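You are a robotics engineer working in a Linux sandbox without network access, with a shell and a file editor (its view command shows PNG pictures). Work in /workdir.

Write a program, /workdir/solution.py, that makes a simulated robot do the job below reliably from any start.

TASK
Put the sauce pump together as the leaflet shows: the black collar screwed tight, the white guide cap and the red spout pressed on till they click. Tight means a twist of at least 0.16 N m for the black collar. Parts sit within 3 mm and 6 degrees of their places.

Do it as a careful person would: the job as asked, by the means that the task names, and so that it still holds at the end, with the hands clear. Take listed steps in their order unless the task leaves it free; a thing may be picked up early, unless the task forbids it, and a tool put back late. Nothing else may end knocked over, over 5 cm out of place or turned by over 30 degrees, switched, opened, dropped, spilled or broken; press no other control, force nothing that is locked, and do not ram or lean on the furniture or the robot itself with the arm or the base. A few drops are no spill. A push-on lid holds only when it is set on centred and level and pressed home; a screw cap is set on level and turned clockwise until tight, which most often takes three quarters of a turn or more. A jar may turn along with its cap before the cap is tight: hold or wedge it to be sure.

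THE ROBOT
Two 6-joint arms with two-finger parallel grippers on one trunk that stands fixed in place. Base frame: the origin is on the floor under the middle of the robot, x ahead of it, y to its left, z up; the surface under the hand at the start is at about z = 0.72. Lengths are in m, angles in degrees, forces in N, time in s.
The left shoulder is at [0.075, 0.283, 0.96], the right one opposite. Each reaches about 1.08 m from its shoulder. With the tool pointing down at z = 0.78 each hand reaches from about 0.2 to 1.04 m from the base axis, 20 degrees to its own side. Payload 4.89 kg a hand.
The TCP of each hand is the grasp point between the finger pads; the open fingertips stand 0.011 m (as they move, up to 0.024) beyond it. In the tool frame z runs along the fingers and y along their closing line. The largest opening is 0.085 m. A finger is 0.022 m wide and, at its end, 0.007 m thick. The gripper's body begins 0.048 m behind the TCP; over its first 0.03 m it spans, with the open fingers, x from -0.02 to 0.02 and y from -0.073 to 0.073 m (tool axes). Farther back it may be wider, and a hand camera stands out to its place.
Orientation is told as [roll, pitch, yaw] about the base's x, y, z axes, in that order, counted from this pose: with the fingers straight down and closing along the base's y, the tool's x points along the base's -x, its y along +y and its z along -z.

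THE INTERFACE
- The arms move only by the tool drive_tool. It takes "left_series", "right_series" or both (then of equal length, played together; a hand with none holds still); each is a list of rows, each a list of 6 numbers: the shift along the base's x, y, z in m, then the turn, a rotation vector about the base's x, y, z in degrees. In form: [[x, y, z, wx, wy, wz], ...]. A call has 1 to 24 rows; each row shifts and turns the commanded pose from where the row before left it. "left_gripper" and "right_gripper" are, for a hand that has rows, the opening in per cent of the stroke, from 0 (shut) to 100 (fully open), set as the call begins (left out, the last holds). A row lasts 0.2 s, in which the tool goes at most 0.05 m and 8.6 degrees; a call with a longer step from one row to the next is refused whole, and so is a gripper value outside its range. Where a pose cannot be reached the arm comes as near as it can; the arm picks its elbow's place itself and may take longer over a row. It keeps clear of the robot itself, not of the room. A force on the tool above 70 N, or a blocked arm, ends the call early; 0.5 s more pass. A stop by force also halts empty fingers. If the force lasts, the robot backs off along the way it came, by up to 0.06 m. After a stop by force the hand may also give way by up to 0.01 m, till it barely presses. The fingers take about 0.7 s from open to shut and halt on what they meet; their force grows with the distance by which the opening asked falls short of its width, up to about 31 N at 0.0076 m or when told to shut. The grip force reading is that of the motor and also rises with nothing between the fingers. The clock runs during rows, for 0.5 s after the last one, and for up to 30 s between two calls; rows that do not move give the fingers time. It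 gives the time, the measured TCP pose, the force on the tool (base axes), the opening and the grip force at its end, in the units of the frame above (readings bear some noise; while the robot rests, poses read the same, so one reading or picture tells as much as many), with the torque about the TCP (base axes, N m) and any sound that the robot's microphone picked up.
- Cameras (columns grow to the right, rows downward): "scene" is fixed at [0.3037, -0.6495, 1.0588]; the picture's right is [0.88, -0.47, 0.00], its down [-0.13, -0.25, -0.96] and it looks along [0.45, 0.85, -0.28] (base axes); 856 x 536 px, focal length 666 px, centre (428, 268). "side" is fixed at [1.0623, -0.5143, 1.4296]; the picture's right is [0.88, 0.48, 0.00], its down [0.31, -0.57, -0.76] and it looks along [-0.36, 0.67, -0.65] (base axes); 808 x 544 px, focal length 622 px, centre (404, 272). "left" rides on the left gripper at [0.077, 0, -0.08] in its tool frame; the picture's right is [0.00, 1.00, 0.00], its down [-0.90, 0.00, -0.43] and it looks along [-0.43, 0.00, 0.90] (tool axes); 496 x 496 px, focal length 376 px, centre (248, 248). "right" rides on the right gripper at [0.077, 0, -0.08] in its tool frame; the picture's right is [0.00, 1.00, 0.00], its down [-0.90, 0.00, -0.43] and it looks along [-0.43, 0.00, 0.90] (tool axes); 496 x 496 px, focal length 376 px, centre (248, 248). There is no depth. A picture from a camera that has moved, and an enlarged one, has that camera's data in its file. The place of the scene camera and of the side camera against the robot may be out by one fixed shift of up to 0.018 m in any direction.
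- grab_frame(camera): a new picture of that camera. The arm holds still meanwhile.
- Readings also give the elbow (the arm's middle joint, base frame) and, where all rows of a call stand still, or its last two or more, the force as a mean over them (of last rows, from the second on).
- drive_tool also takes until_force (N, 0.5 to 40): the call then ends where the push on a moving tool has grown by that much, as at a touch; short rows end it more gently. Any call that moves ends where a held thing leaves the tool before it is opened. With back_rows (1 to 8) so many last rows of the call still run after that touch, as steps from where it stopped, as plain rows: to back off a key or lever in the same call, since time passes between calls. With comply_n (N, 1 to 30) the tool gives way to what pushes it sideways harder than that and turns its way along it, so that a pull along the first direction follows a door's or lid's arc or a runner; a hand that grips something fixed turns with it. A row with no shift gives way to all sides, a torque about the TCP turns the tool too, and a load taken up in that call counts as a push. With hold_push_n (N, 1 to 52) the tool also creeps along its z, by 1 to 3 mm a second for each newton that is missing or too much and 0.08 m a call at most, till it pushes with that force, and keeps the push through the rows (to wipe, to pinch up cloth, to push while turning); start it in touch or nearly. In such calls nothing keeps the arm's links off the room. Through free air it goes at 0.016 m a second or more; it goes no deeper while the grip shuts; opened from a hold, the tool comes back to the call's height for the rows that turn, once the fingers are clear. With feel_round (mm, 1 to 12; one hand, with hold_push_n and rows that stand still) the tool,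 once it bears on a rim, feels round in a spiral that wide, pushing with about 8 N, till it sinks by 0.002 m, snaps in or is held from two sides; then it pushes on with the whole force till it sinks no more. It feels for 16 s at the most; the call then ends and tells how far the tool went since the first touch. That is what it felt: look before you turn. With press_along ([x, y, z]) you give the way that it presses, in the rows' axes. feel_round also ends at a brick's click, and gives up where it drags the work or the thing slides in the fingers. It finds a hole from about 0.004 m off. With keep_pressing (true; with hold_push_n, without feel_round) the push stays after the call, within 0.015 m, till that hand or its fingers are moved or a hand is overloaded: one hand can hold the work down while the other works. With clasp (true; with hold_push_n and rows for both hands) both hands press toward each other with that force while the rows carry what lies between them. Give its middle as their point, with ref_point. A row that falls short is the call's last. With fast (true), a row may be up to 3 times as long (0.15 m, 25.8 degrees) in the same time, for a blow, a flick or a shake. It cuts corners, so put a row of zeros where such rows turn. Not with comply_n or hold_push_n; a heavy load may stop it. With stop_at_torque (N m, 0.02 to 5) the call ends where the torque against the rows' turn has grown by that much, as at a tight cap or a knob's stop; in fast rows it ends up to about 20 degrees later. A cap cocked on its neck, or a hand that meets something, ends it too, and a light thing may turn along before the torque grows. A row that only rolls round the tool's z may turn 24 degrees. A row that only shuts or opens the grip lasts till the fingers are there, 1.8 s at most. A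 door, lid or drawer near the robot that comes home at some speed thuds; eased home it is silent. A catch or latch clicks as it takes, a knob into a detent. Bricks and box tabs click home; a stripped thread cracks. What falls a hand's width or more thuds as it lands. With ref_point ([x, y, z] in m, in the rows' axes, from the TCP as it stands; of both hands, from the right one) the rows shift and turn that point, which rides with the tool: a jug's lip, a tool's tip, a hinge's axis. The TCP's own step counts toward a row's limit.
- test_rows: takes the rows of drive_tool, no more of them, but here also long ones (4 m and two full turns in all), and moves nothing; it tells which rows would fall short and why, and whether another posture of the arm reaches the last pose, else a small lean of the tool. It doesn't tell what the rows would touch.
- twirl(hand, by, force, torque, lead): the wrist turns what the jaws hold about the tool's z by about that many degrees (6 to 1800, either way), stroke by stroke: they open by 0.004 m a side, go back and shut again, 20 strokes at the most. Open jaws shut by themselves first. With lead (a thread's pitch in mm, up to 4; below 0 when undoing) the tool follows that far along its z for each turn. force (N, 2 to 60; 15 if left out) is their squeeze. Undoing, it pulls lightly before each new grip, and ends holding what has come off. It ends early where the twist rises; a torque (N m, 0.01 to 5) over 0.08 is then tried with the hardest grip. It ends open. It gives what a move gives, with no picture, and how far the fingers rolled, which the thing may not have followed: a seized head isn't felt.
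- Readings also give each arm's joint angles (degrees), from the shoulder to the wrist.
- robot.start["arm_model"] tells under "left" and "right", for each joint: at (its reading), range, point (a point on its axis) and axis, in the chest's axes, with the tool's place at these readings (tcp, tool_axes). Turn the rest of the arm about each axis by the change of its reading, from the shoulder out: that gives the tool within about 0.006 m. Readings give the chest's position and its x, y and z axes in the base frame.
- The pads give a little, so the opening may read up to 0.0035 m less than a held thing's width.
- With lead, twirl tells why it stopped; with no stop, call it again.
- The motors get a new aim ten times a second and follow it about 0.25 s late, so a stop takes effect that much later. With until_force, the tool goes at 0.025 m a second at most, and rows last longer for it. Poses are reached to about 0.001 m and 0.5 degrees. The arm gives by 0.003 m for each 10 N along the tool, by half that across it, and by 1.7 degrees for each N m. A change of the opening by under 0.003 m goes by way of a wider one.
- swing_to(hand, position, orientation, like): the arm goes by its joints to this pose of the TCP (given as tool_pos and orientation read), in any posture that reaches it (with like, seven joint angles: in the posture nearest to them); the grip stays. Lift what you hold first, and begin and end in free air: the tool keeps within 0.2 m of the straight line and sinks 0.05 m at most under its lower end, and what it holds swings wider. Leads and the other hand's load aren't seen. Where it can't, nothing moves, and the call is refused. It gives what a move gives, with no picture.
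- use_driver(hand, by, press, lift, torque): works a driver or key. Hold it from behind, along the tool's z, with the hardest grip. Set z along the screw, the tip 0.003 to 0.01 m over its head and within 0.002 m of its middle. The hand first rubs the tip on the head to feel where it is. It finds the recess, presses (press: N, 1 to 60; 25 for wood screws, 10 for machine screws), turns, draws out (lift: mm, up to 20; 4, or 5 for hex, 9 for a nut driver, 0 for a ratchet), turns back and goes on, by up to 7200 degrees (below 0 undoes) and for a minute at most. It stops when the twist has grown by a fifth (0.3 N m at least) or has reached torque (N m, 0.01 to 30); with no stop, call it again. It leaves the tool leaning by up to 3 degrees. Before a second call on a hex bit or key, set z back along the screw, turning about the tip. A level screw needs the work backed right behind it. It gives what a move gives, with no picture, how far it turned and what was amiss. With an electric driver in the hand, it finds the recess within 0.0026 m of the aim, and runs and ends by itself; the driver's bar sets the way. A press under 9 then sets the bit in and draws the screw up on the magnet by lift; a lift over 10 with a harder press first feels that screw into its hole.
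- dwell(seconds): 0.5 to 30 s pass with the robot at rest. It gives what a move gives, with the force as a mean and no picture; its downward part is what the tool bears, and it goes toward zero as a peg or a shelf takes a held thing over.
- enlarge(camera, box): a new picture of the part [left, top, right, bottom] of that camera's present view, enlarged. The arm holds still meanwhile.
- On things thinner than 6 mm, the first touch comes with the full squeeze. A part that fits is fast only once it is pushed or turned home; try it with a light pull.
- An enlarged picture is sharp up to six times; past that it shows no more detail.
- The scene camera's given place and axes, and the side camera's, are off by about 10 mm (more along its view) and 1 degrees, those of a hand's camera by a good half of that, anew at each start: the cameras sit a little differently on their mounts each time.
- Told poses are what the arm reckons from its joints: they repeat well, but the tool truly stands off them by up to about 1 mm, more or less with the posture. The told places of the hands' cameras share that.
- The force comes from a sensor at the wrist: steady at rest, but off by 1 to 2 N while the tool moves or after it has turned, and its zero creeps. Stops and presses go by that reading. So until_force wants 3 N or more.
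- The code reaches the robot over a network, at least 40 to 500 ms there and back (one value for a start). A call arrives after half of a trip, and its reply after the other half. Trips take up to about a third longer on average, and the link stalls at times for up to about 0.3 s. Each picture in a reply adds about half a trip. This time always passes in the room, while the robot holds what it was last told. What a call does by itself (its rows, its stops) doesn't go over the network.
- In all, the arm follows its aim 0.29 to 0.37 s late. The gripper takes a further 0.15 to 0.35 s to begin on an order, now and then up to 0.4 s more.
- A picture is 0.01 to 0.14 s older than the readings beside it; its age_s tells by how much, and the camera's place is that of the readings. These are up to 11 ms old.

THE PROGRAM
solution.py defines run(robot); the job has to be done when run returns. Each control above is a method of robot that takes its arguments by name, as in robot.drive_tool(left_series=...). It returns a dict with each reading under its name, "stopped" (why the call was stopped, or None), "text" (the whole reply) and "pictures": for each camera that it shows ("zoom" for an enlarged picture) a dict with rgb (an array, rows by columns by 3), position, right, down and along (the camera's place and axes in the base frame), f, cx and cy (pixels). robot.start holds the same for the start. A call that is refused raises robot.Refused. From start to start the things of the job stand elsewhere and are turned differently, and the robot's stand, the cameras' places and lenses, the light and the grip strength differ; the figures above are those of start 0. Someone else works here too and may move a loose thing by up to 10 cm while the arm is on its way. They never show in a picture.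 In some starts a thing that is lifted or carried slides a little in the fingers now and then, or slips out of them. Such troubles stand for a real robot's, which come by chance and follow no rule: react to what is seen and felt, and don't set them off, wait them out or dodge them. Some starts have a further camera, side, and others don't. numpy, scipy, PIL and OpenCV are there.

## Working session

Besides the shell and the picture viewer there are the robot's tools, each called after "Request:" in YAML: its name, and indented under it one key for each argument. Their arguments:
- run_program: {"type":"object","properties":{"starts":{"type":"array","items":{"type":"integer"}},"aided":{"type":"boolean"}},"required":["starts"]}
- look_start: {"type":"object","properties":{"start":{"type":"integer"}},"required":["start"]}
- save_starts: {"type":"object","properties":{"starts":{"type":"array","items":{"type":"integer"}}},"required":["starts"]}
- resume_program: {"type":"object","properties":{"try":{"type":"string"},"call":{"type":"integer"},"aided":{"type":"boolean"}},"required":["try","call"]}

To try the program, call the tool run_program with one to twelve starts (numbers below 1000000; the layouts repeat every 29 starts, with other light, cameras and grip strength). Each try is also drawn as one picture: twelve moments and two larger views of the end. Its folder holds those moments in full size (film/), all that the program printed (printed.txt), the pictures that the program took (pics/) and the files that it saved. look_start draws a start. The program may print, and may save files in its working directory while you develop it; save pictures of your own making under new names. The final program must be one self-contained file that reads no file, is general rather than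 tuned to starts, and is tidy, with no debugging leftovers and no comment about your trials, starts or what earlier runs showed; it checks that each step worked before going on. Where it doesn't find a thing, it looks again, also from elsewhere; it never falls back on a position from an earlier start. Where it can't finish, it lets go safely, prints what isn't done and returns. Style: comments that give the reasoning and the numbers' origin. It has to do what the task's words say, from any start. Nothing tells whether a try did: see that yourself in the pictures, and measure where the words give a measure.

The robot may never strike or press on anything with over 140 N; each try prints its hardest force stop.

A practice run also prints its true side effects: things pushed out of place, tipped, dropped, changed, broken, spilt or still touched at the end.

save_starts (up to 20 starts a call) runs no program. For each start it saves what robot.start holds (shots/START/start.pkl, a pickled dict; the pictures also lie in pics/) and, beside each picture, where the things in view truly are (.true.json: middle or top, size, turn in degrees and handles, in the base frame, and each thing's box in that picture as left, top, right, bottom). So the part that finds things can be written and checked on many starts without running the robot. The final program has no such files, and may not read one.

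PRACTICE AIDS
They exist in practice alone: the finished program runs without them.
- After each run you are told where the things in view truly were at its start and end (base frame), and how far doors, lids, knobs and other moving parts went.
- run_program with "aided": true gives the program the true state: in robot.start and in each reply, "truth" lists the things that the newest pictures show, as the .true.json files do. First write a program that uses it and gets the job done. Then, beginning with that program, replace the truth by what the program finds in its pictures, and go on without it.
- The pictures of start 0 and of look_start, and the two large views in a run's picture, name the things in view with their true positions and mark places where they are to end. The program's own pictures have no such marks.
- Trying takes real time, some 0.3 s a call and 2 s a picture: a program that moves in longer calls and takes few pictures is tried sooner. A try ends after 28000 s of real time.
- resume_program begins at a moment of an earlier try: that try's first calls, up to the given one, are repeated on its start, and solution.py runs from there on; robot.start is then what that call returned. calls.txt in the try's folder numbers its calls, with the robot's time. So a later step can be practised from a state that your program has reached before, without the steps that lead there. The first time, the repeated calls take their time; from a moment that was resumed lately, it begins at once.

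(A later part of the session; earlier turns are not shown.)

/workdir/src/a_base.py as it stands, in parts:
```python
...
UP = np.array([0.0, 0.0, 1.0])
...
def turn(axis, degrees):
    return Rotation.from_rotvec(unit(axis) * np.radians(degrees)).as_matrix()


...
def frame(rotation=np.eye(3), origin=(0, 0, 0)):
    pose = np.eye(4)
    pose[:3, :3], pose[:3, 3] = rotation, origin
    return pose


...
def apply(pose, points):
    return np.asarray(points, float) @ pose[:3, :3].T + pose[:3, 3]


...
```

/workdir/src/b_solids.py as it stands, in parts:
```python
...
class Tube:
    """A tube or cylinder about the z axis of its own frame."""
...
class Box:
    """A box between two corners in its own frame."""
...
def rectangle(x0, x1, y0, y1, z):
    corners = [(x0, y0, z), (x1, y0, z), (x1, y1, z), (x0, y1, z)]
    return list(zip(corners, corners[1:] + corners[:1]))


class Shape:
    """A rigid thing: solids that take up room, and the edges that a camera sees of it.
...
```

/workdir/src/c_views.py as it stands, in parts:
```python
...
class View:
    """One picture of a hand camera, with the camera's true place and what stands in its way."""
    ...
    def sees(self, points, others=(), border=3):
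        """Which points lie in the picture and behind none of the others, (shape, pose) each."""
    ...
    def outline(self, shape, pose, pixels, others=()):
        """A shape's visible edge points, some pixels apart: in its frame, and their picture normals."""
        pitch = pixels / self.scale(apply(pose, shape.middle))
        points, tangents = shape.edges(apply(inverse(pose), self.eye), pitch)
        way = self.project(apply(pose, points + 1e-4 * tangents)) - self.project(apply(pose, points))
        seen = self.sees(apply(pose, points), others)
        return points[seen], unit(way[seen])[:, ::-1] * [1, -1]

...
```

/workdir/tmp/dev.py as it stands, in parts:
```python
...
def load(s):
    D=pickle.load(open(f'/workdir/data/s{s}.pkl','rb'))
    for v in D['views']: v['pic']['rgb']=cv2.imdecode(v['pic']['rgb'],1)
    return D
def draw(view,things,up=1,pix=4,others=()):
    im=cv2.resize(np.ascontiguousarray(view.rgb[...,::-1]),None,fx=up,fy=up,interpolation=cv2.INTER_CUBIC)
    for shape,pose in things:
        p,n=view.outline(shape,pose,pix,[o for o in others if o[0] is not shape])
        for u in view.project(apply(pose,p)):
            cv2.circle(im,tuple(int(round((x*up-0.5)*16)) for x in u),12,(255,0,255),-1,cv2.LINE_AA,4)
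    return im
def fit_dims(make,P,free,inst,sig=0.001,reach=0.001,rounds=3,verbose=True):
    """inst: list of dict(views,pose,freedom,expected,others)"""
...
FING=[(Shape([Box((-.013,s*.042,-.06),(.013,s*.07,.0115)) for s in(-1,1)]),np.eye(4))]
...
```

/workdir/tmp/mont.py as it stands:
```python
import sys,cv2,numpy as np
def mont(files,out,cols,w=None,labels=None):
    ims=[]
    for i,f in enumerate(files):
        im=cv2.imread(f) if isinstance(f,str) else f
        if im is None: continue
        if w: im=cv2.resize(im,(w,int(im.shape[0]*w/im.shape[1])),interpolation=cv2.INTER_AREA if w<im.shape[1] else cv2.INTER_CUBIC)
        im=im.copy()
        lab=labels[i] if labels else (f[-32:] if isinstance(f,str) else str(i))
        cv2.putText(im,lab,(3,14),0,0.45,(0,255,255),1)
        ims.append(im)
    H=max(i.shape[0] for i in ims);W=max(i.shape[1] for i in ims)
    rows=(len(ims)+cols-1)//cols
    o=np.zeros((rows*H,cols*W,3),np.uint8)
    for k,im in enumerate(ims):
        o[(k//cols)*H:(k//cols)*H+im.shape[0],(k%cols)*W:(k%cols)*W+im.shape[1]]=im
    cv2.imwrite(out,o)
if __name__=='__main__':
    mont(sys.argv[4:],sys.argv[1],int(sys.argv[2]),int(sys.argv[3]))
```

Request:
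run_program:
  starts: [0]
  aided: true

```text
start 0: the program crashed; ended at 61 s after 42 calls; force stops 0; side effects: none; picture: runs/009_start0/film.png
truly, at the start (base frame, m): sauce pot middle [0.823, 0.162, 0.772], turned 72.0 degrees; square pot lid middle [0.715, 0.45, 0.742], turned 178.0 degrees; pump barrel middle [0.666, 0.342, 0.791], turned -65.0 degrees; drip cup middle [0.943, 0.337, 0.735], turned -97.0 degrees; valve ball middle [0.9, -0.055, 0.736], turned 73.0 degrees; return spring middle [0.766, -0.128, 0.77], turned -16.0 degrees; blue piston middle [0.724, -0.146, 0.769], turned -87.0 degrees; yellow portion ring middle [0.962, -0.039, 0.727], turned 85.0 degrees; black collar middle [0.888, -0.157, 0.737], turned 59.0 degrees; white guide cap middle [0.718, -0.063, 0.734], turned 100.0 degrees; red spout middle [0.667, -0.247, 0.733], turned -50.0 degrees; pump parts board middle [0.75, -0.085, 0.734], turned -90.0 degrees; pot lid board middle [0.75, 0.395, 0.736], turned -90.0 degrees; sauce board middle [0.755, -0.19, 0.614], turned -90.0 degrees
truly, at the end (base frame, m): sauce pot middle [0.823, 0.162, 0.772], turned 72.0 degrees; square pot lid middle [0.785, 0.174, 0.831], turned 162.0 degrees; pump barrel middle [0.785, 0.175, 0.807], turned -65.0 degrees; drip cup middle [0.943, 0.337, 0.735], turned -97.0 degrees; valve ball middle [0.9, -0.055, 0.736], turned 73.0 degrees; return spring middle [0.766, -0.128, 0.77], turned -16.0 degrees; blue piston middle [0.724, -0.146, 0.769], turned -87.0 degrees; yellow portion ring middle [0.962, -0.039, 0.727], turned 85.0 degrees; black collar middle [0.888, -0.157, 0.737], turned 59.0 degrees; white guide cap middle [0.718, -0.063, 0.734], turned 100.0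 degrees; red spout middle [0.667, -0.247, 0.733], turned -50.0 degrees; pot lid board middle [0.75, 0.395, 0.736], turned -90.0 degrees; leaflet middle [1.12, 0.223, 0.853], turned -94.0 degrees; pump parts board middle [0.75, -0.085, 0.734], turned -90.0 degrees
ft_finger_force: 30.2 | left joints allow a turn about the tool's z of: [170.0, -180.0]
    t: 44.1 | left_tool_pos: [0.6659, 0.3419, 0.8885] | left_orientation: [-0.2, 0.1, -0.2] | left_ft_force: [0.1, -0.8, -0.2] | left_torque: [0.11, 0.0, 0.0] | left_opening: 0.032 | left_finger_force: 30.6 | left joints allow a turn about the tool's z of: [170.0, -180.0]
held barrel share 0.70 moved [-0.01  0.09  0.29  0.1  -0.02 -0.  ] at [0.6661 0.342  0.8989]
target lid share 0.88 moved [-0.35 -0.14 -0.08 -0.01  0.   -0.05] at [0.7854 0.1738 0.8163]
    t: 56.1 | left_tool_pos: [0.7855, 0.1746, 0.8742] | left_orientation: [-0.4, -0.1, -0.1] | left_ft_force: [0.1, 0.0, 0.9] | left_torque: [0.01, -0.02, 0.0] | left_opening: 0.032 | left_finger_force: 30.6 | left joints allow a turn about the tool's z of: [180.0, -160.0] | stopped in row 23 (left hand): the force on the tool changed by as much as was asked; the commanded pose now lies on the row's line, as far along as the tool got
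barrel z 0.02327098139550232
    t: 57.2 | left_tool_pos: [0.7855, 0.1746, 0.8742] | left_orientation: [-0.4, -0.1, -0.1] | left_ft_force: [-0.3, -0.1, 0.2] | left_mean force: [-0.12, -0.19, 0.36] | left_torque: [0.04, -0.04, 0.0] | left_opening: 0.032 | left_finger_force: 31.1
    t: 58.5 | left_tool_pos: [0.7855, 0.1746, 0.8742] | left_orientation: [-0.4, -0.1, -0.1] | left_ft_force: [0.1, -0.2, 0.1] | left_mean force: [-0.07, -0.21, 0.1] | left_torque: [0.02, -0.01, 0.0] | left_opening: 0.0597 | left_finger_force: 0.0 | left joints allow a turn about the tool's z of: [180.0, -160.0]
placed barrel share 0.69 moved [-0.17  0.45  0.41 -0.02  0.11 -0.  ] at [0.7852 0.1742 0.7437]
Traceback (most recent call last):
  File "solution.py", line 605, in run
    held=pick(a,'collar',T['collar'],.053,.003,-30)
  File "solution.py", line 564, in pick
    a.up(1.03);a.joint(shifted(g,UP*(1.03-g[2,3])),opening=min(.085,width+.024));a.line(shifted(g,UP*.06))
               ~~~~~~~^^^^^^^^^^^^^^^^^^^^^^^^^^^^^^^^^^^^^^^^^^^^^^^^^^^^^^^^^^
  File "solution.py", line 535, in joint
    q1=s.kin.solve(goal)[0];q0=s.kin.solve(s.pose)[0];n=int(np.abs(q1-q0).max()/4)+3
                                                        ~~~^^^^^^^^^^^^^^^^^^^^^^^
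ValueError: cannot convert float NaN to integer
```

```bash
cd /workdir; cut -c1-420 runs/009_start0/printed.txt | head -32; cat runs/009_start0/calls.txt | cut -c1-150 | tail -12; cd runs/009_start0; python3 ../../tmp/mont.py ../../tmp/m1.png 4 400 rest_lid.png held_lid.png target_pot.png placed_lid.png rest_barrel.png held_barrel.png target_lid.png placed_barrel.png pics/0*[1-9]_left.png
```

```text
0.9812538623809814
mount array([[ 2.50604918e-04, -9.05293741e-01, -4.24806061e-01,
         7.78552909e-02],
       [ 9.99999963e-01,  2.73433816e-04,  7.22976782e-06,
        -1.20015047e-03],
       [ 1.09609414e-04, -4.24806047e-01,  9.05293776e-01,
        -7.29268494e-02],
       [ 0.00000000e+00,  0.00000000e+00,  0.00000000e+00,
         1.00000000e+00]])
rest lid share 0.88 moved [ 0.46 -0.07 -0.63  0.    0.01  0.28] at [0.7155 0.4499 0.7274]
err [-0.04 -0.57  0.4   0.    0.    0.  ]
    t: 18.8 | left_tool_pos: [0.7154, 0.4503, 0.7629] | left_orientation: [-0.1, 0.0, 0.0] | left_ft_force: [-0.1, -0.7, 0.4] | left_mean force: [0.14, -0.15, 0.93] | left_torque: [-0.07, -0.02, -0.06] | left_opening: 0.042 | left_finger_force: 30.6 | left joints allow a turn about the tool's z of: [160.0, -190.0]
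    t: 20.3 | left_tool_pos: [0.7152, 0.4507, 0.7929] | left_orientation: [-0.1, 0.0, 0.0] | left_ft_force: [-0.1, -0.3, -2.9] | left_torque: [0.04, -0.02, -0.02] | left_opening: 0.042 | left_finger_force: 31.1 | left joints allow a turn about the tool's z of: [160.0, -190.0]
held lid share 0.79 moved [-0.32 -0.1  -0.06 -0.05  0.07 -0.08] at [0.7153 0.4503 0.9942]
target pot share 0.90 moved [ 0.16 -0.53 -0.08  0.01  0.04  0.14] at [0.7851 0.1738 0.7199]
    t: 29.8 | left_tool_pos: [0.7858, 0.1741, 0.8519] | left_orientation: [-0.2, -0.2, -16.2] | left_ft_force: [-0.2, -0.6, -2.5] | left_torque: [0.08, -0.02, 0.0] | left_opening: 0.042 | left_finger_force: 30.6 | left joints allow a turn about the tool's z of: [160.0, -180.0] | stopped in row 7 (left hand): the force on the tool changed by as much as was asked; the commanded pose now lies on the row's line, as far a
lid z 0.0963879761020986
    t: 30.8 | left_tool_pos: [0.7858, 0.1741, 0.8519] | left_orientation: [-0.3, -0.2, -16.2] | left_ft_force: [-0.5, -0.3, -2.8] | left_mean force: [-0.3, -0.43, -2.61] | left_torque: [0.02, -0.03, 0.0] | left_opening: 0.042 | left_finger_force: 31.1
    t: 32.1 | left_tool_pos: [0.7859, 0.1741, 0.852] | left_orientation: [-0.3, -0.2, -16.2] | left_ft_force: [-0.1, -0.1, 0.0] | left_mean force: [-0.38, -0.35, -0.8] | left_torque: [0.03, -0.01, -0.01] | left_opening: 0.0604 | left_finger_force: 0.0 | left joints allow a turn about the tool's z of: [160.0, -180.0]
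placed lid share 0.82 moved [ 0.62  0.06 -0.55  0.09 -0.12  0.04] at [0.7857 0.1739 0.8164]
rest barrel share 0.75 moved [ 0.3  -0.09 -0.61 -0.    0.01  0.  ] at [0.6663 0.3419 0.7274]
err [ 0.4  -0.39 -0.54  0.2  -0.1   0.2 ]
    t: 42.6 | left_tool_pos: [0.6658, 0.3422, 0.8587] | left_orientation: [-0.2, 0.1, -0.2] | left_ft_force: [-0.2, -0.4, 0.8] | left_mean force: [-0.14, -0.42, 0.71] | left_torque: [0.02, -0.03, 0.01] | left_opening: 0.032 | left_finger_force: 30.2 | left joints allow a turn about the tool's z of: [170.0, -180.0]
    t: 44.1 | left_tool_pos: [0.6659, 0.3419, 0.8885] | left_orientation: [-0.2, 0.1, -0.2] | left_ft_force: [0.1, -0.8, -0.2] | left_torque: [0.11, 0.0, 0.0] | left_opening: 0.032 | left_finger_force: 30.6 | left joints allow a turn about the tool's z of: [170.0, -180.0]
held barrel share 0.70 moved [-0.01  0.09  0.29  0.1  -0.02 -0.  ] at [0.6661 0.342  0.8989]
target lid share 0.88 moved [-0.35 -0.14 -0.08 -0.01  0.   -0.05] at [0.7854 0.1738 0.8163]
    t: 56.1 | left_tool_pos: [0.7855, 0.1746, 0.8742] | left_orientation: [-0.4, -0.1, -0.1] | left_ft_force: [0.1, 0.0, 0.9] | left_torque: [0.01, -0.02, 0.0] | left_opening: 0.032 | left_finger_force: 30.6 | left joints allow a turn about the tool's z of: [180.0, -160.0] | stopped in row 23 (left hand): the force on the tool changed by as much as was asked; the commanded pose now lies on the row's line, as far alon
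barrel z 0.02327098139550232
    t: 57.2 | left_tool_pos: [0.7855, 0.1746, 0.8742] | left_orientation: [-0.4, -0.1, -0.1] | left_ft_force: [-0.3, -0.1, 0.2] | left_mean force: [-0.12, -0.19, 0.36] | left_torque: [0.04, -0.04, 0.0] | left_opening: 0.032 | left_finger_force: 31.1
    t: 58.5 | left_tool_pos: [0.7855, 0.1746, 0.8742] | left_orientation: [-0.4, -0.1, -0.1] | left_ft_force: [0.1, -0.2, 0.1] | left_mean force: [-0.07, -0.21, 0.1] | left_torque: [0.02, -0.01, 0.0] | left_opening: 0.0597 | left_finger_force: 0.0 | left joints allow a turn about the tool's z of: [180.0, -160.0]
placed barrel share 0.69 moved [-0.17  0.45  0.41 -0.02  0.11 -0.  ] at [0.7852 0.1742 0.7437]
Traceback (most recent call last):
31 45.8 s enlarge
32 46.9 s drive_tool
33 49.5 s drive_tool
34 49.6 s enlarge
35 50.6 s drive_tool
36 50.7 s grab_frame
37 56.1 s drive_tool
38 57.2 s dwell
39 58.5 s drive_tool
40 59.5 s drive_tool
41 59.6 s enlarge
42 61.1 s drive_tool
```

View /workdir/tmp/m1.png

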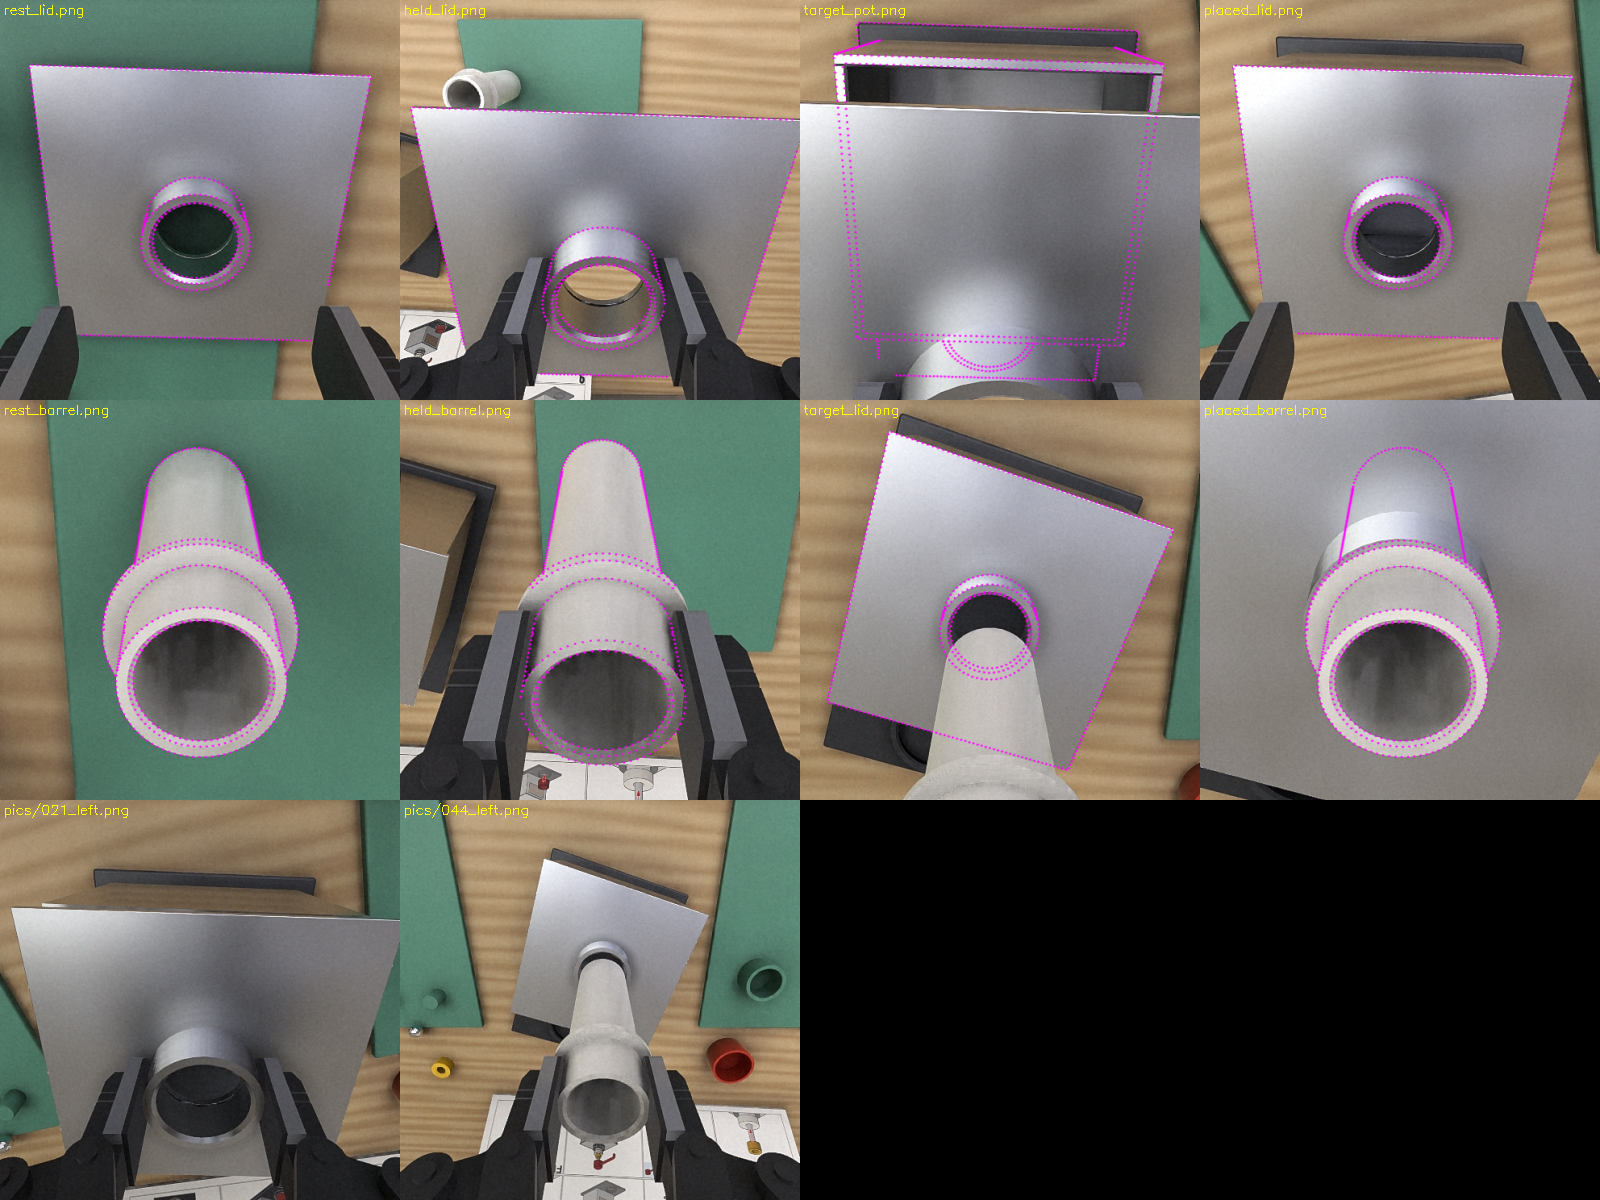

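```bash
cd /workdir; cat > tmp/t7.py <<'E'
exec(open('tmp/dev.py').read())
NAMES={'sauce pot':'pot','square pot lid':'lid','pump barrel':'barrel','drip cup':'cup','valve ball':'ball','return spring':'spring','blue piston':'piston','yellow portion ring':'ring','black collar':'collar','white guide cap':'cap','red spout':'spout'}
def board(a,b,pegs):
    S=[Box((-a,-b,0),(a,b,.008))];C=[];R=[]
    for x,y,Ro,r,h in pegs:
        S.append(Tube(Ro,0,h,r,frame(origin=(x,y,0))));C.append((Ro,h,(x,y)))
        if r: C.append((r,h,(x,y)))
        R.append((np.array([x,y,.008]),np.array([x,y,h]),Ro))
    return Shape(S,C,rectangle(-a,a,-b,b,.008),R)
def pb(P): return board(P['a'],P['b'],[(P['x1'],P['y1'],P['R1'],P['r1'],P['h1']),(P['x2'],P['y2'],P['R2'],P['r2'],P['h2']),(P['x3'],P['y3'],P['R3'],0,P['h3'])])
def lb(P): return board(P['a'],P['b'],[(P['x1'],P['y1'],P['R1'],P['r1'],P['h1'])])
J={'pump parts board':(pb,dict(a=.11,b=.15,x1=.066,y1=-.107,R1=.0095,r1=.0055,h1=.011,x2=0,y2=.105,R2=.0175,r2=.013,h2=.018,x3=-.066,y3=.105,R3=.009,h3=.028)),
'pot lid board':(lb,dict(a=.1,b=.15,x1=.044,y1=.083,R1=.021,r1=.017,h1=.033))}
DS={s:load(s) for s in range(20)};ims=[]
for n,(make,P) in J.items():
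    inst=[]
    for s,D in DS.items():
        t=D['truth'][n];e=frame(turn(UP,t['yaw']),np.r_[t['centre'][:2],.72])
        V=[View(v['pic'],MOUNTS[s,v['hand']],FING) for v in D['views'] if v['kind']!='fingers']
        V=[v for v in V if v.sees(apply(e,np.array([[P['x1'],P['y1'],.01],[0,.105,0]]))).any()]
        inst.append(dict(views=V,pose=e,expected=e,freedom=[.002,.002,.0005,.1,.1,1]))
        if n=='pot lid board': l=D['truth']['leaflet'];print(s,t['centre'],t['yaw'],D['truth']['pump parts board']['centre'],D['truth']['pump parts board']['yaw'],l['centre'],l['yaw'],l['size'],D['truth']['sauce pot']['centre'],D['truth']['sauce pot']['yaw'])
    P=fit_dims(make,P,list(P),inst,reach=.002,rounds=6,verbose=False)
    print({k:round(float(v)*1000,2) for k,v in P.items()})
    for I in inst[:2]:
        for v in I['views'][:3]: ims.append(draw(v,[(make(P),I['pose'])]))
mont(ims,'tmp/m1.png',4,400)
E
python3 tmp/t7.py
```

```text
{'a': 109.36, 'b': 149.59, 'x1': 65.63, 'y1': -106.53, 'R1': 9.11, 'r1': 6.01, 'h1': 12.31, 'x2': 0.07, 'y2': 105.36, 'R2': 17.19, 'r2': 13.23, 'h2': 17.96, 'x3': -64.91, 'y3': 105.3, 'R3': 8.24, 'h3': 28.18}
0 [0.75, 0.395, 0.736] -90.0 [0.75, -0.085, 0.734] -90.0 [1.12, 0.223, 0.853] -94.0 [0.42, 0.193, 0.265] [0.823, 0.162, 0.772] 72.0
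1 [0.88, 0.244, 0.736] -135.0 [0.541, -0.095, 0.734] -135.0 [1.029, -0.053, 0.853] -136.0 [0.42, 0.193, 0.265] [0.794, 0.052, 0.772] -129.0
2 [0.88, 0.315, 0.736] -135.0 [0.541, -0.025, 0.734] -135.0 [0.999, -0.068, 0.853] -135.0 [0.42, 0.193, 0.265] [0.711, 0.135, 0.772] -140.0
3 [0.804, 0.437, 0.736] -87.0 [0.8, -0.035, 0.734] -90.0 [1.086, 0.31, 0.853] -87.0 [0.42, 0.193, 0.265] [0.832, 0.231, 0.772] -85.0
4 [1.015, 0.257, 0.736] -135.0 [0.647, -0.06, 0.734] -135.0 [1.052, -0.155, 0.853] -135.0 [0.42, 0.193, 0.265] [0.842, 0.111, 0.772] -133.0
5 [0.88, 0.315, 0.736] -135.0 [0.541, -0.025, 0.734] -135.0 [0.989, -0.09, 0.853] -135.0 [0.42, 0.193, 0.265] [0.8, 0.073, 0.772] -47.0
6 [0.882, 0.31, 0.736] -138.0 [0.541, -0.025, 0.734] -135.0 [0.99, -0.086, 0.853] -139.0 [0.42, 0.193, 0.265] [0.721, 0.141, 0.772] -135.0
7 [0.967, 0.252, 0.736] -134.0 [0.612, -0.095, 0.734] -135.0 [1.034, -0.152, 0.853] -130.0 [0.42, 0.193, 0.265] [0.777, 0.077, 0.772] -142.0
8 [0.75, 0.395, 0.736] -90.0 [0.747, -0.084, 0.734] -89.0 [1.102, 0.165, 0.853] -91.0 [0.42, 0.193, 0.265] [0.764, 0.193, 0.772] -95.0
9 [0.967, 0.251, 0.736] -131.0 [0.647, -0.06, 0.734] -135.0 [1.144, -0.091, 0.853] -133.0 [0.42, 0.193, 0.265] [0.857, 0.06, 0.772] -135.0
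10 [0.88, 0.315, 0.736] -135.0 [0.541, -0.025, 0.734] -135.0 [1.003, -0.096, 0.853] -135.0 [0.42, 0.193, 0.265] [0.708, 0.156, 0.772] 145.0
11 [0.75, 0.395, 0.736] -90.0 [0.75, -0.085, 0.734] -90.0 [1.103, 0.128, 0.853] -91.0 [0.42, 0.193, 0.265] [0.858, 0.182, 0.772] -98.0
12 [0.953, 0.302, 0.736] -139.0 [0.612, -0.025, 0.734] -135.0 [0.983, -0.13, 0.853] -140.0 [0.42, 0.193, 0.265] [0.808, 0.117, 0.772] -113.0
13 [0.761, 0.398, 0.736] -91.0 [0.75, -0.085, 0.734] -90.0 [1.098, 0.195, 0.853] -99.0 [0.42, 0.193, 0.265] [0.727, 0.169, 0.772] -85.0
14 [0.925, 0.331, 0.736] -129.0 [0.541, -0.025, 0.734] -135.0 [0.972, -0.116, 0.853] -137.0 [0.42, 0.193, 0.265] [0.787, 0.083, 0.772] 67.0
15 [0.916, 0.279, 0.736] -135.0 [0.545, -0.072, 0.734] -144.0 [1.025, -0.081, 0.853] -137.0 [0.42, 0.193, 0.265] [0.747, 0.107, 0.772] -133.0
16 [0.916, 0.279, 0.736] -135.0 [0.576, -0.06, 0.734] -135.0 [1.047, -0.082, 0.853] -138.0 [0.42, 0.193, 0.265] [0.821, 0.054, 0.772] 47.0
17 [0.75, 0.395, 0.736] -90.0 [0.75, -0.085, 0.734] -90.0 [1.113, 0.139, 0.853] -92.0 [0.42, 0.193, 0.265] [0.799, 0.176, 0.772] -85.0
18 [0.88, 0.315, 0.736] -135.0 [0.541, -0.025, 0.734] -135.0 [0.958, -0.073, 0.853] -131.0 [0.42, 0.193, 0.265] [0.752, 0.116, 0.772] -161.0
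19 [0.88, 0.244, 0.736] -135.0 [0.541, -0.095, 0.734] -135.0 [0.949, -0.217, 0.853] -137.0 [0.42, 0.193, 0.265] [0.651, 0.119, 0.772] 49.0
{'a': 99.63, 'b': 149.65, 'x1': 44.71, 'y1': 80.75, 'R1': 20.73, 'r1': 16.77, 'h1': 32.66}
```

View /workdir/tmp/m1.png

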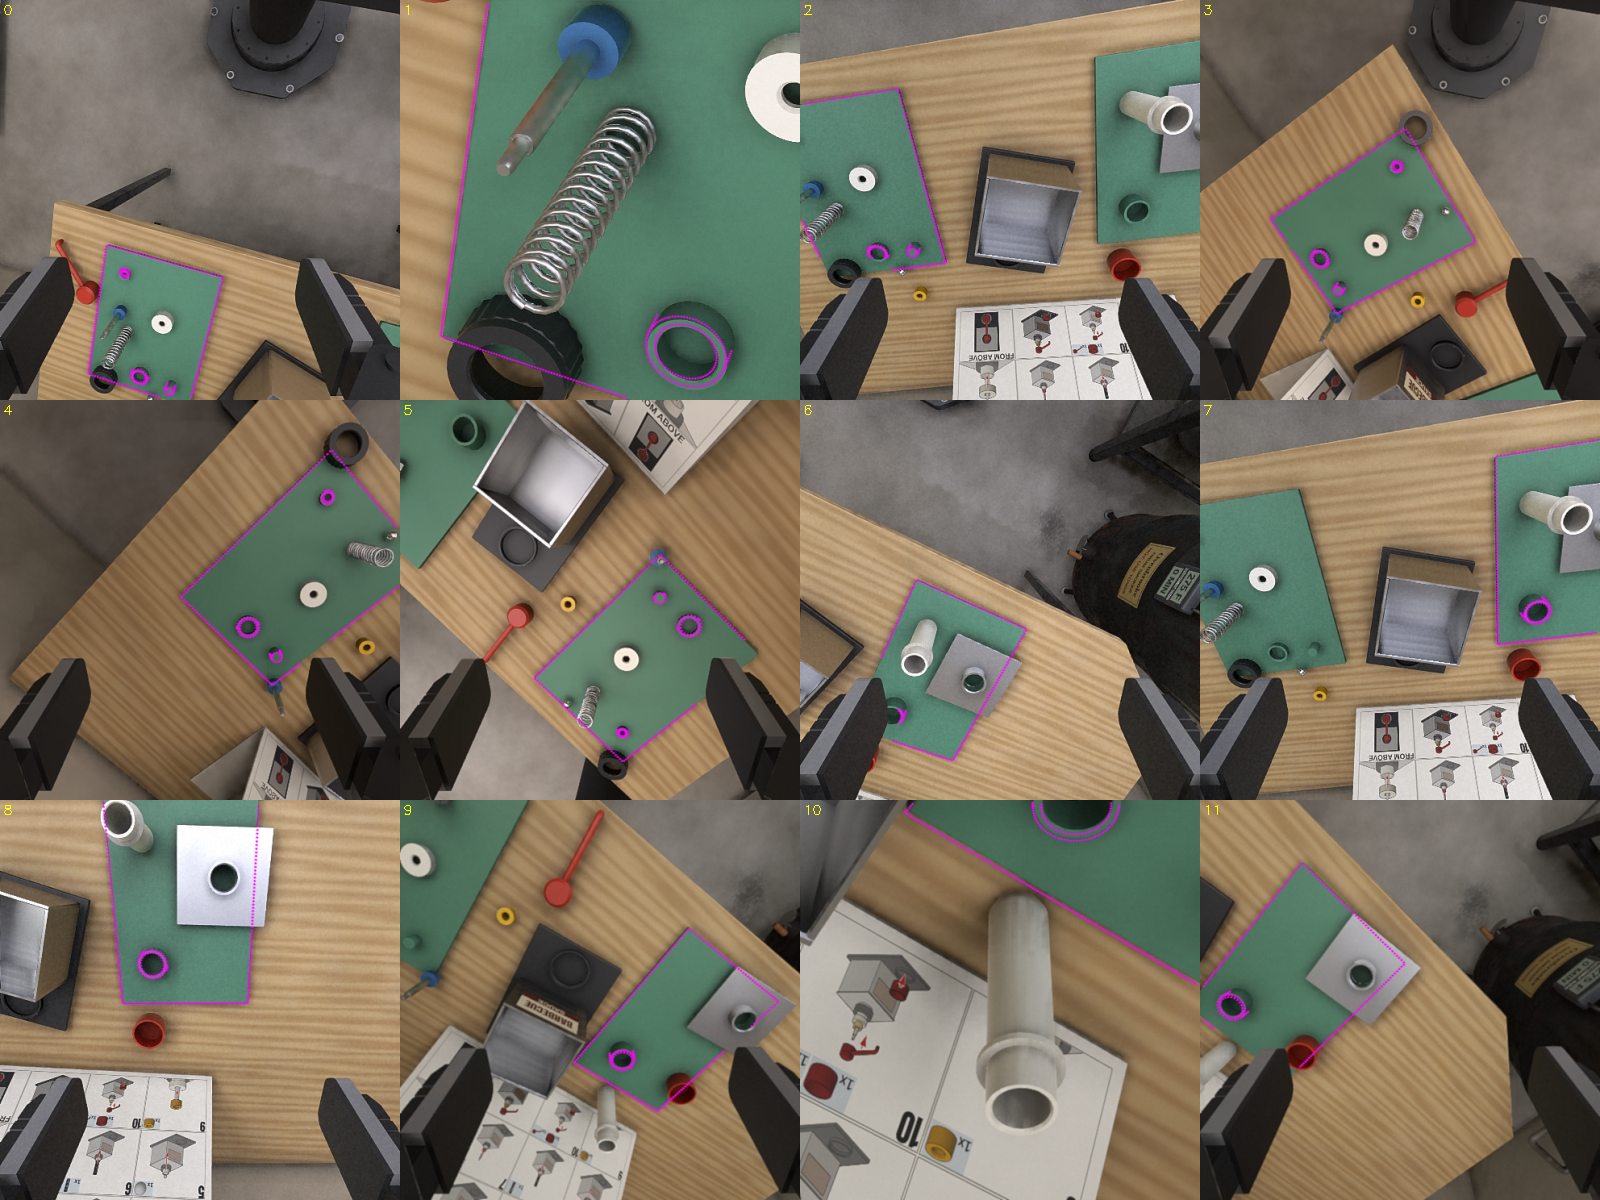

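```bash
cd /workdir; cat > tmp/t8.py <<'E'
exec(open('tmp/dev.py').read())
def leaf(P):
    a=P['a'];y0,y1,h=P['y0'],P['y1'],P['h']
    c=[(-a,y0,0.001),(a,y0,0.001),(a,y1,h),(-a,y1,h)]
    return Shape([Box((-a,y0+.01,-.01),(a,y0+.02,-.009))],lines=list(zip(c,c[1:]+c[:1])))
P=dict(a=.21,y0=-.0965,y1=.037,h=.265)
DS={s:load(s) for s in range(20)};ims=[];inst=[]
for s,D in DS.items():
    t=D['truth']['leaflet'];e=frame(turn(UP,t['yaw']),np.r_[t['centre'][:2],.72])
    V=[View(v['pic'],MOUNTS[s,v['hand']],FING) for v in D['views'] if v['kind']=='survey']
    V=[v for v in V if len(v.outline(leaf(P),e,4)[0])>40]
    inst.append(dict(views=V,pose=e,expected=e,freedom=[.001,.001,.0005,.1,.1,.5]))
P=fit_dims(leaf,P,list(P),inst,sig=.005,reach=.005,rounds=6,verbose=True)
for I in inst[:4]:
    for v in I['views'][-3:]: ims.append(draw(v,[(leaf(P),I['pose'])]))
mont(ims,'tmp/m1.png',4,400)
E
python3 tmp/t8.py
```

```text
0 {'a': np.float64(209.96), 'y0': np.float64(-95.7), 'y1': np.float64(38.04), 'h': np.float64(263.62)} share 0.64 min 0.51
4 {'a': np.float64(210.1), 'y0': np.float64(-95.63), 'y1': np.float64(39.64), 'h': np.float64(256.68)} share 0.65 min 0.54
5 {'a': np.float64(210.17), 'y0': np.float64(-95.57), 'y1': np.float64(40.23), 'h': np.float64(255.68)} share 0.66 min 0.56
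```

View /workdir/tmp/m1.png

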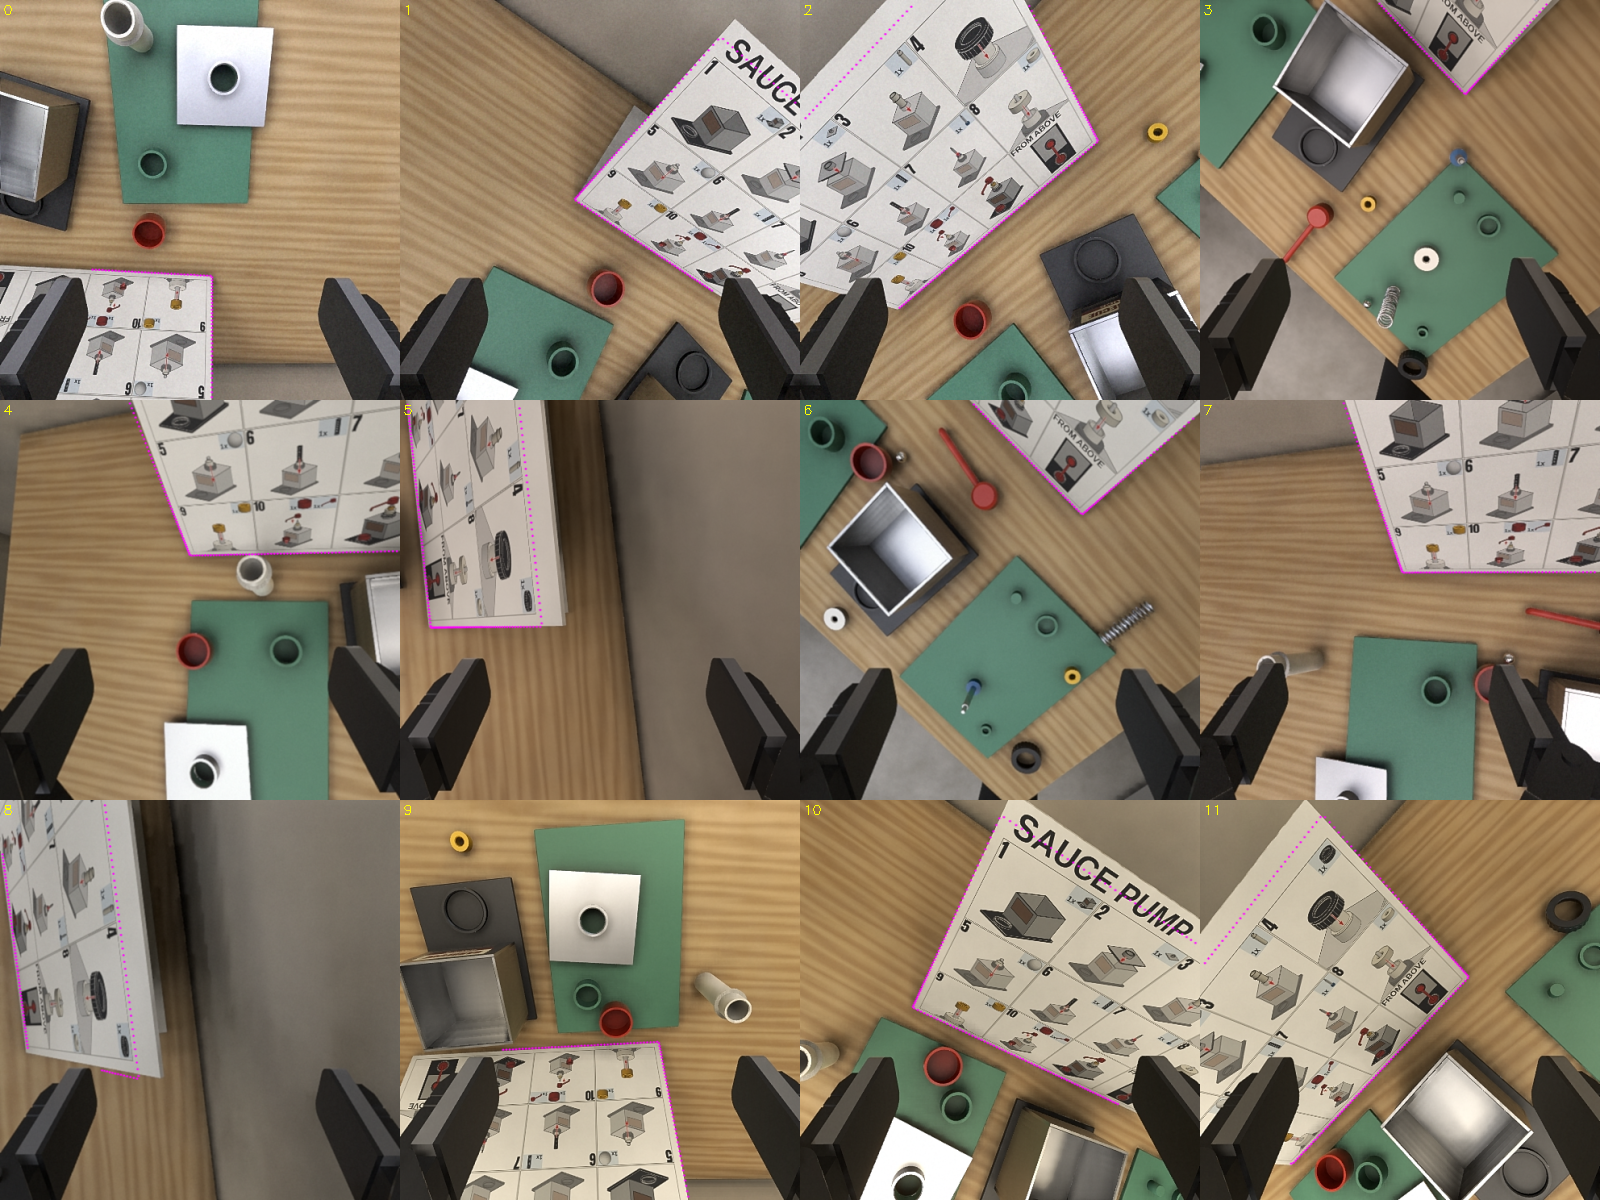

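```bash
cd /workdir; sed -i 's/y1=.037,h=.265/y1=.057,h=.265/' tmp/t8.py; python3 tmp/t8.py
```

```text
0 {'a': np.float64(210.43), 'y0': np.float64(-96.17), 'y1': np.float64(56.19), 'h': np.float64(264.43)} share 0.72 min 0.52
4 {'a': np.float64(210.66), 'y0': np.float64(-95.79), 'y1': np.float64(56.23), 'h': np.float64(262.91)} share 0.84 min 0.50
5 {'a': np.float64(210.65), 'y0': np.float64(-95.69), 'y1': np.float64(56.4), 'h': np.float64(262.85)} share 0.84 min 0.50
```

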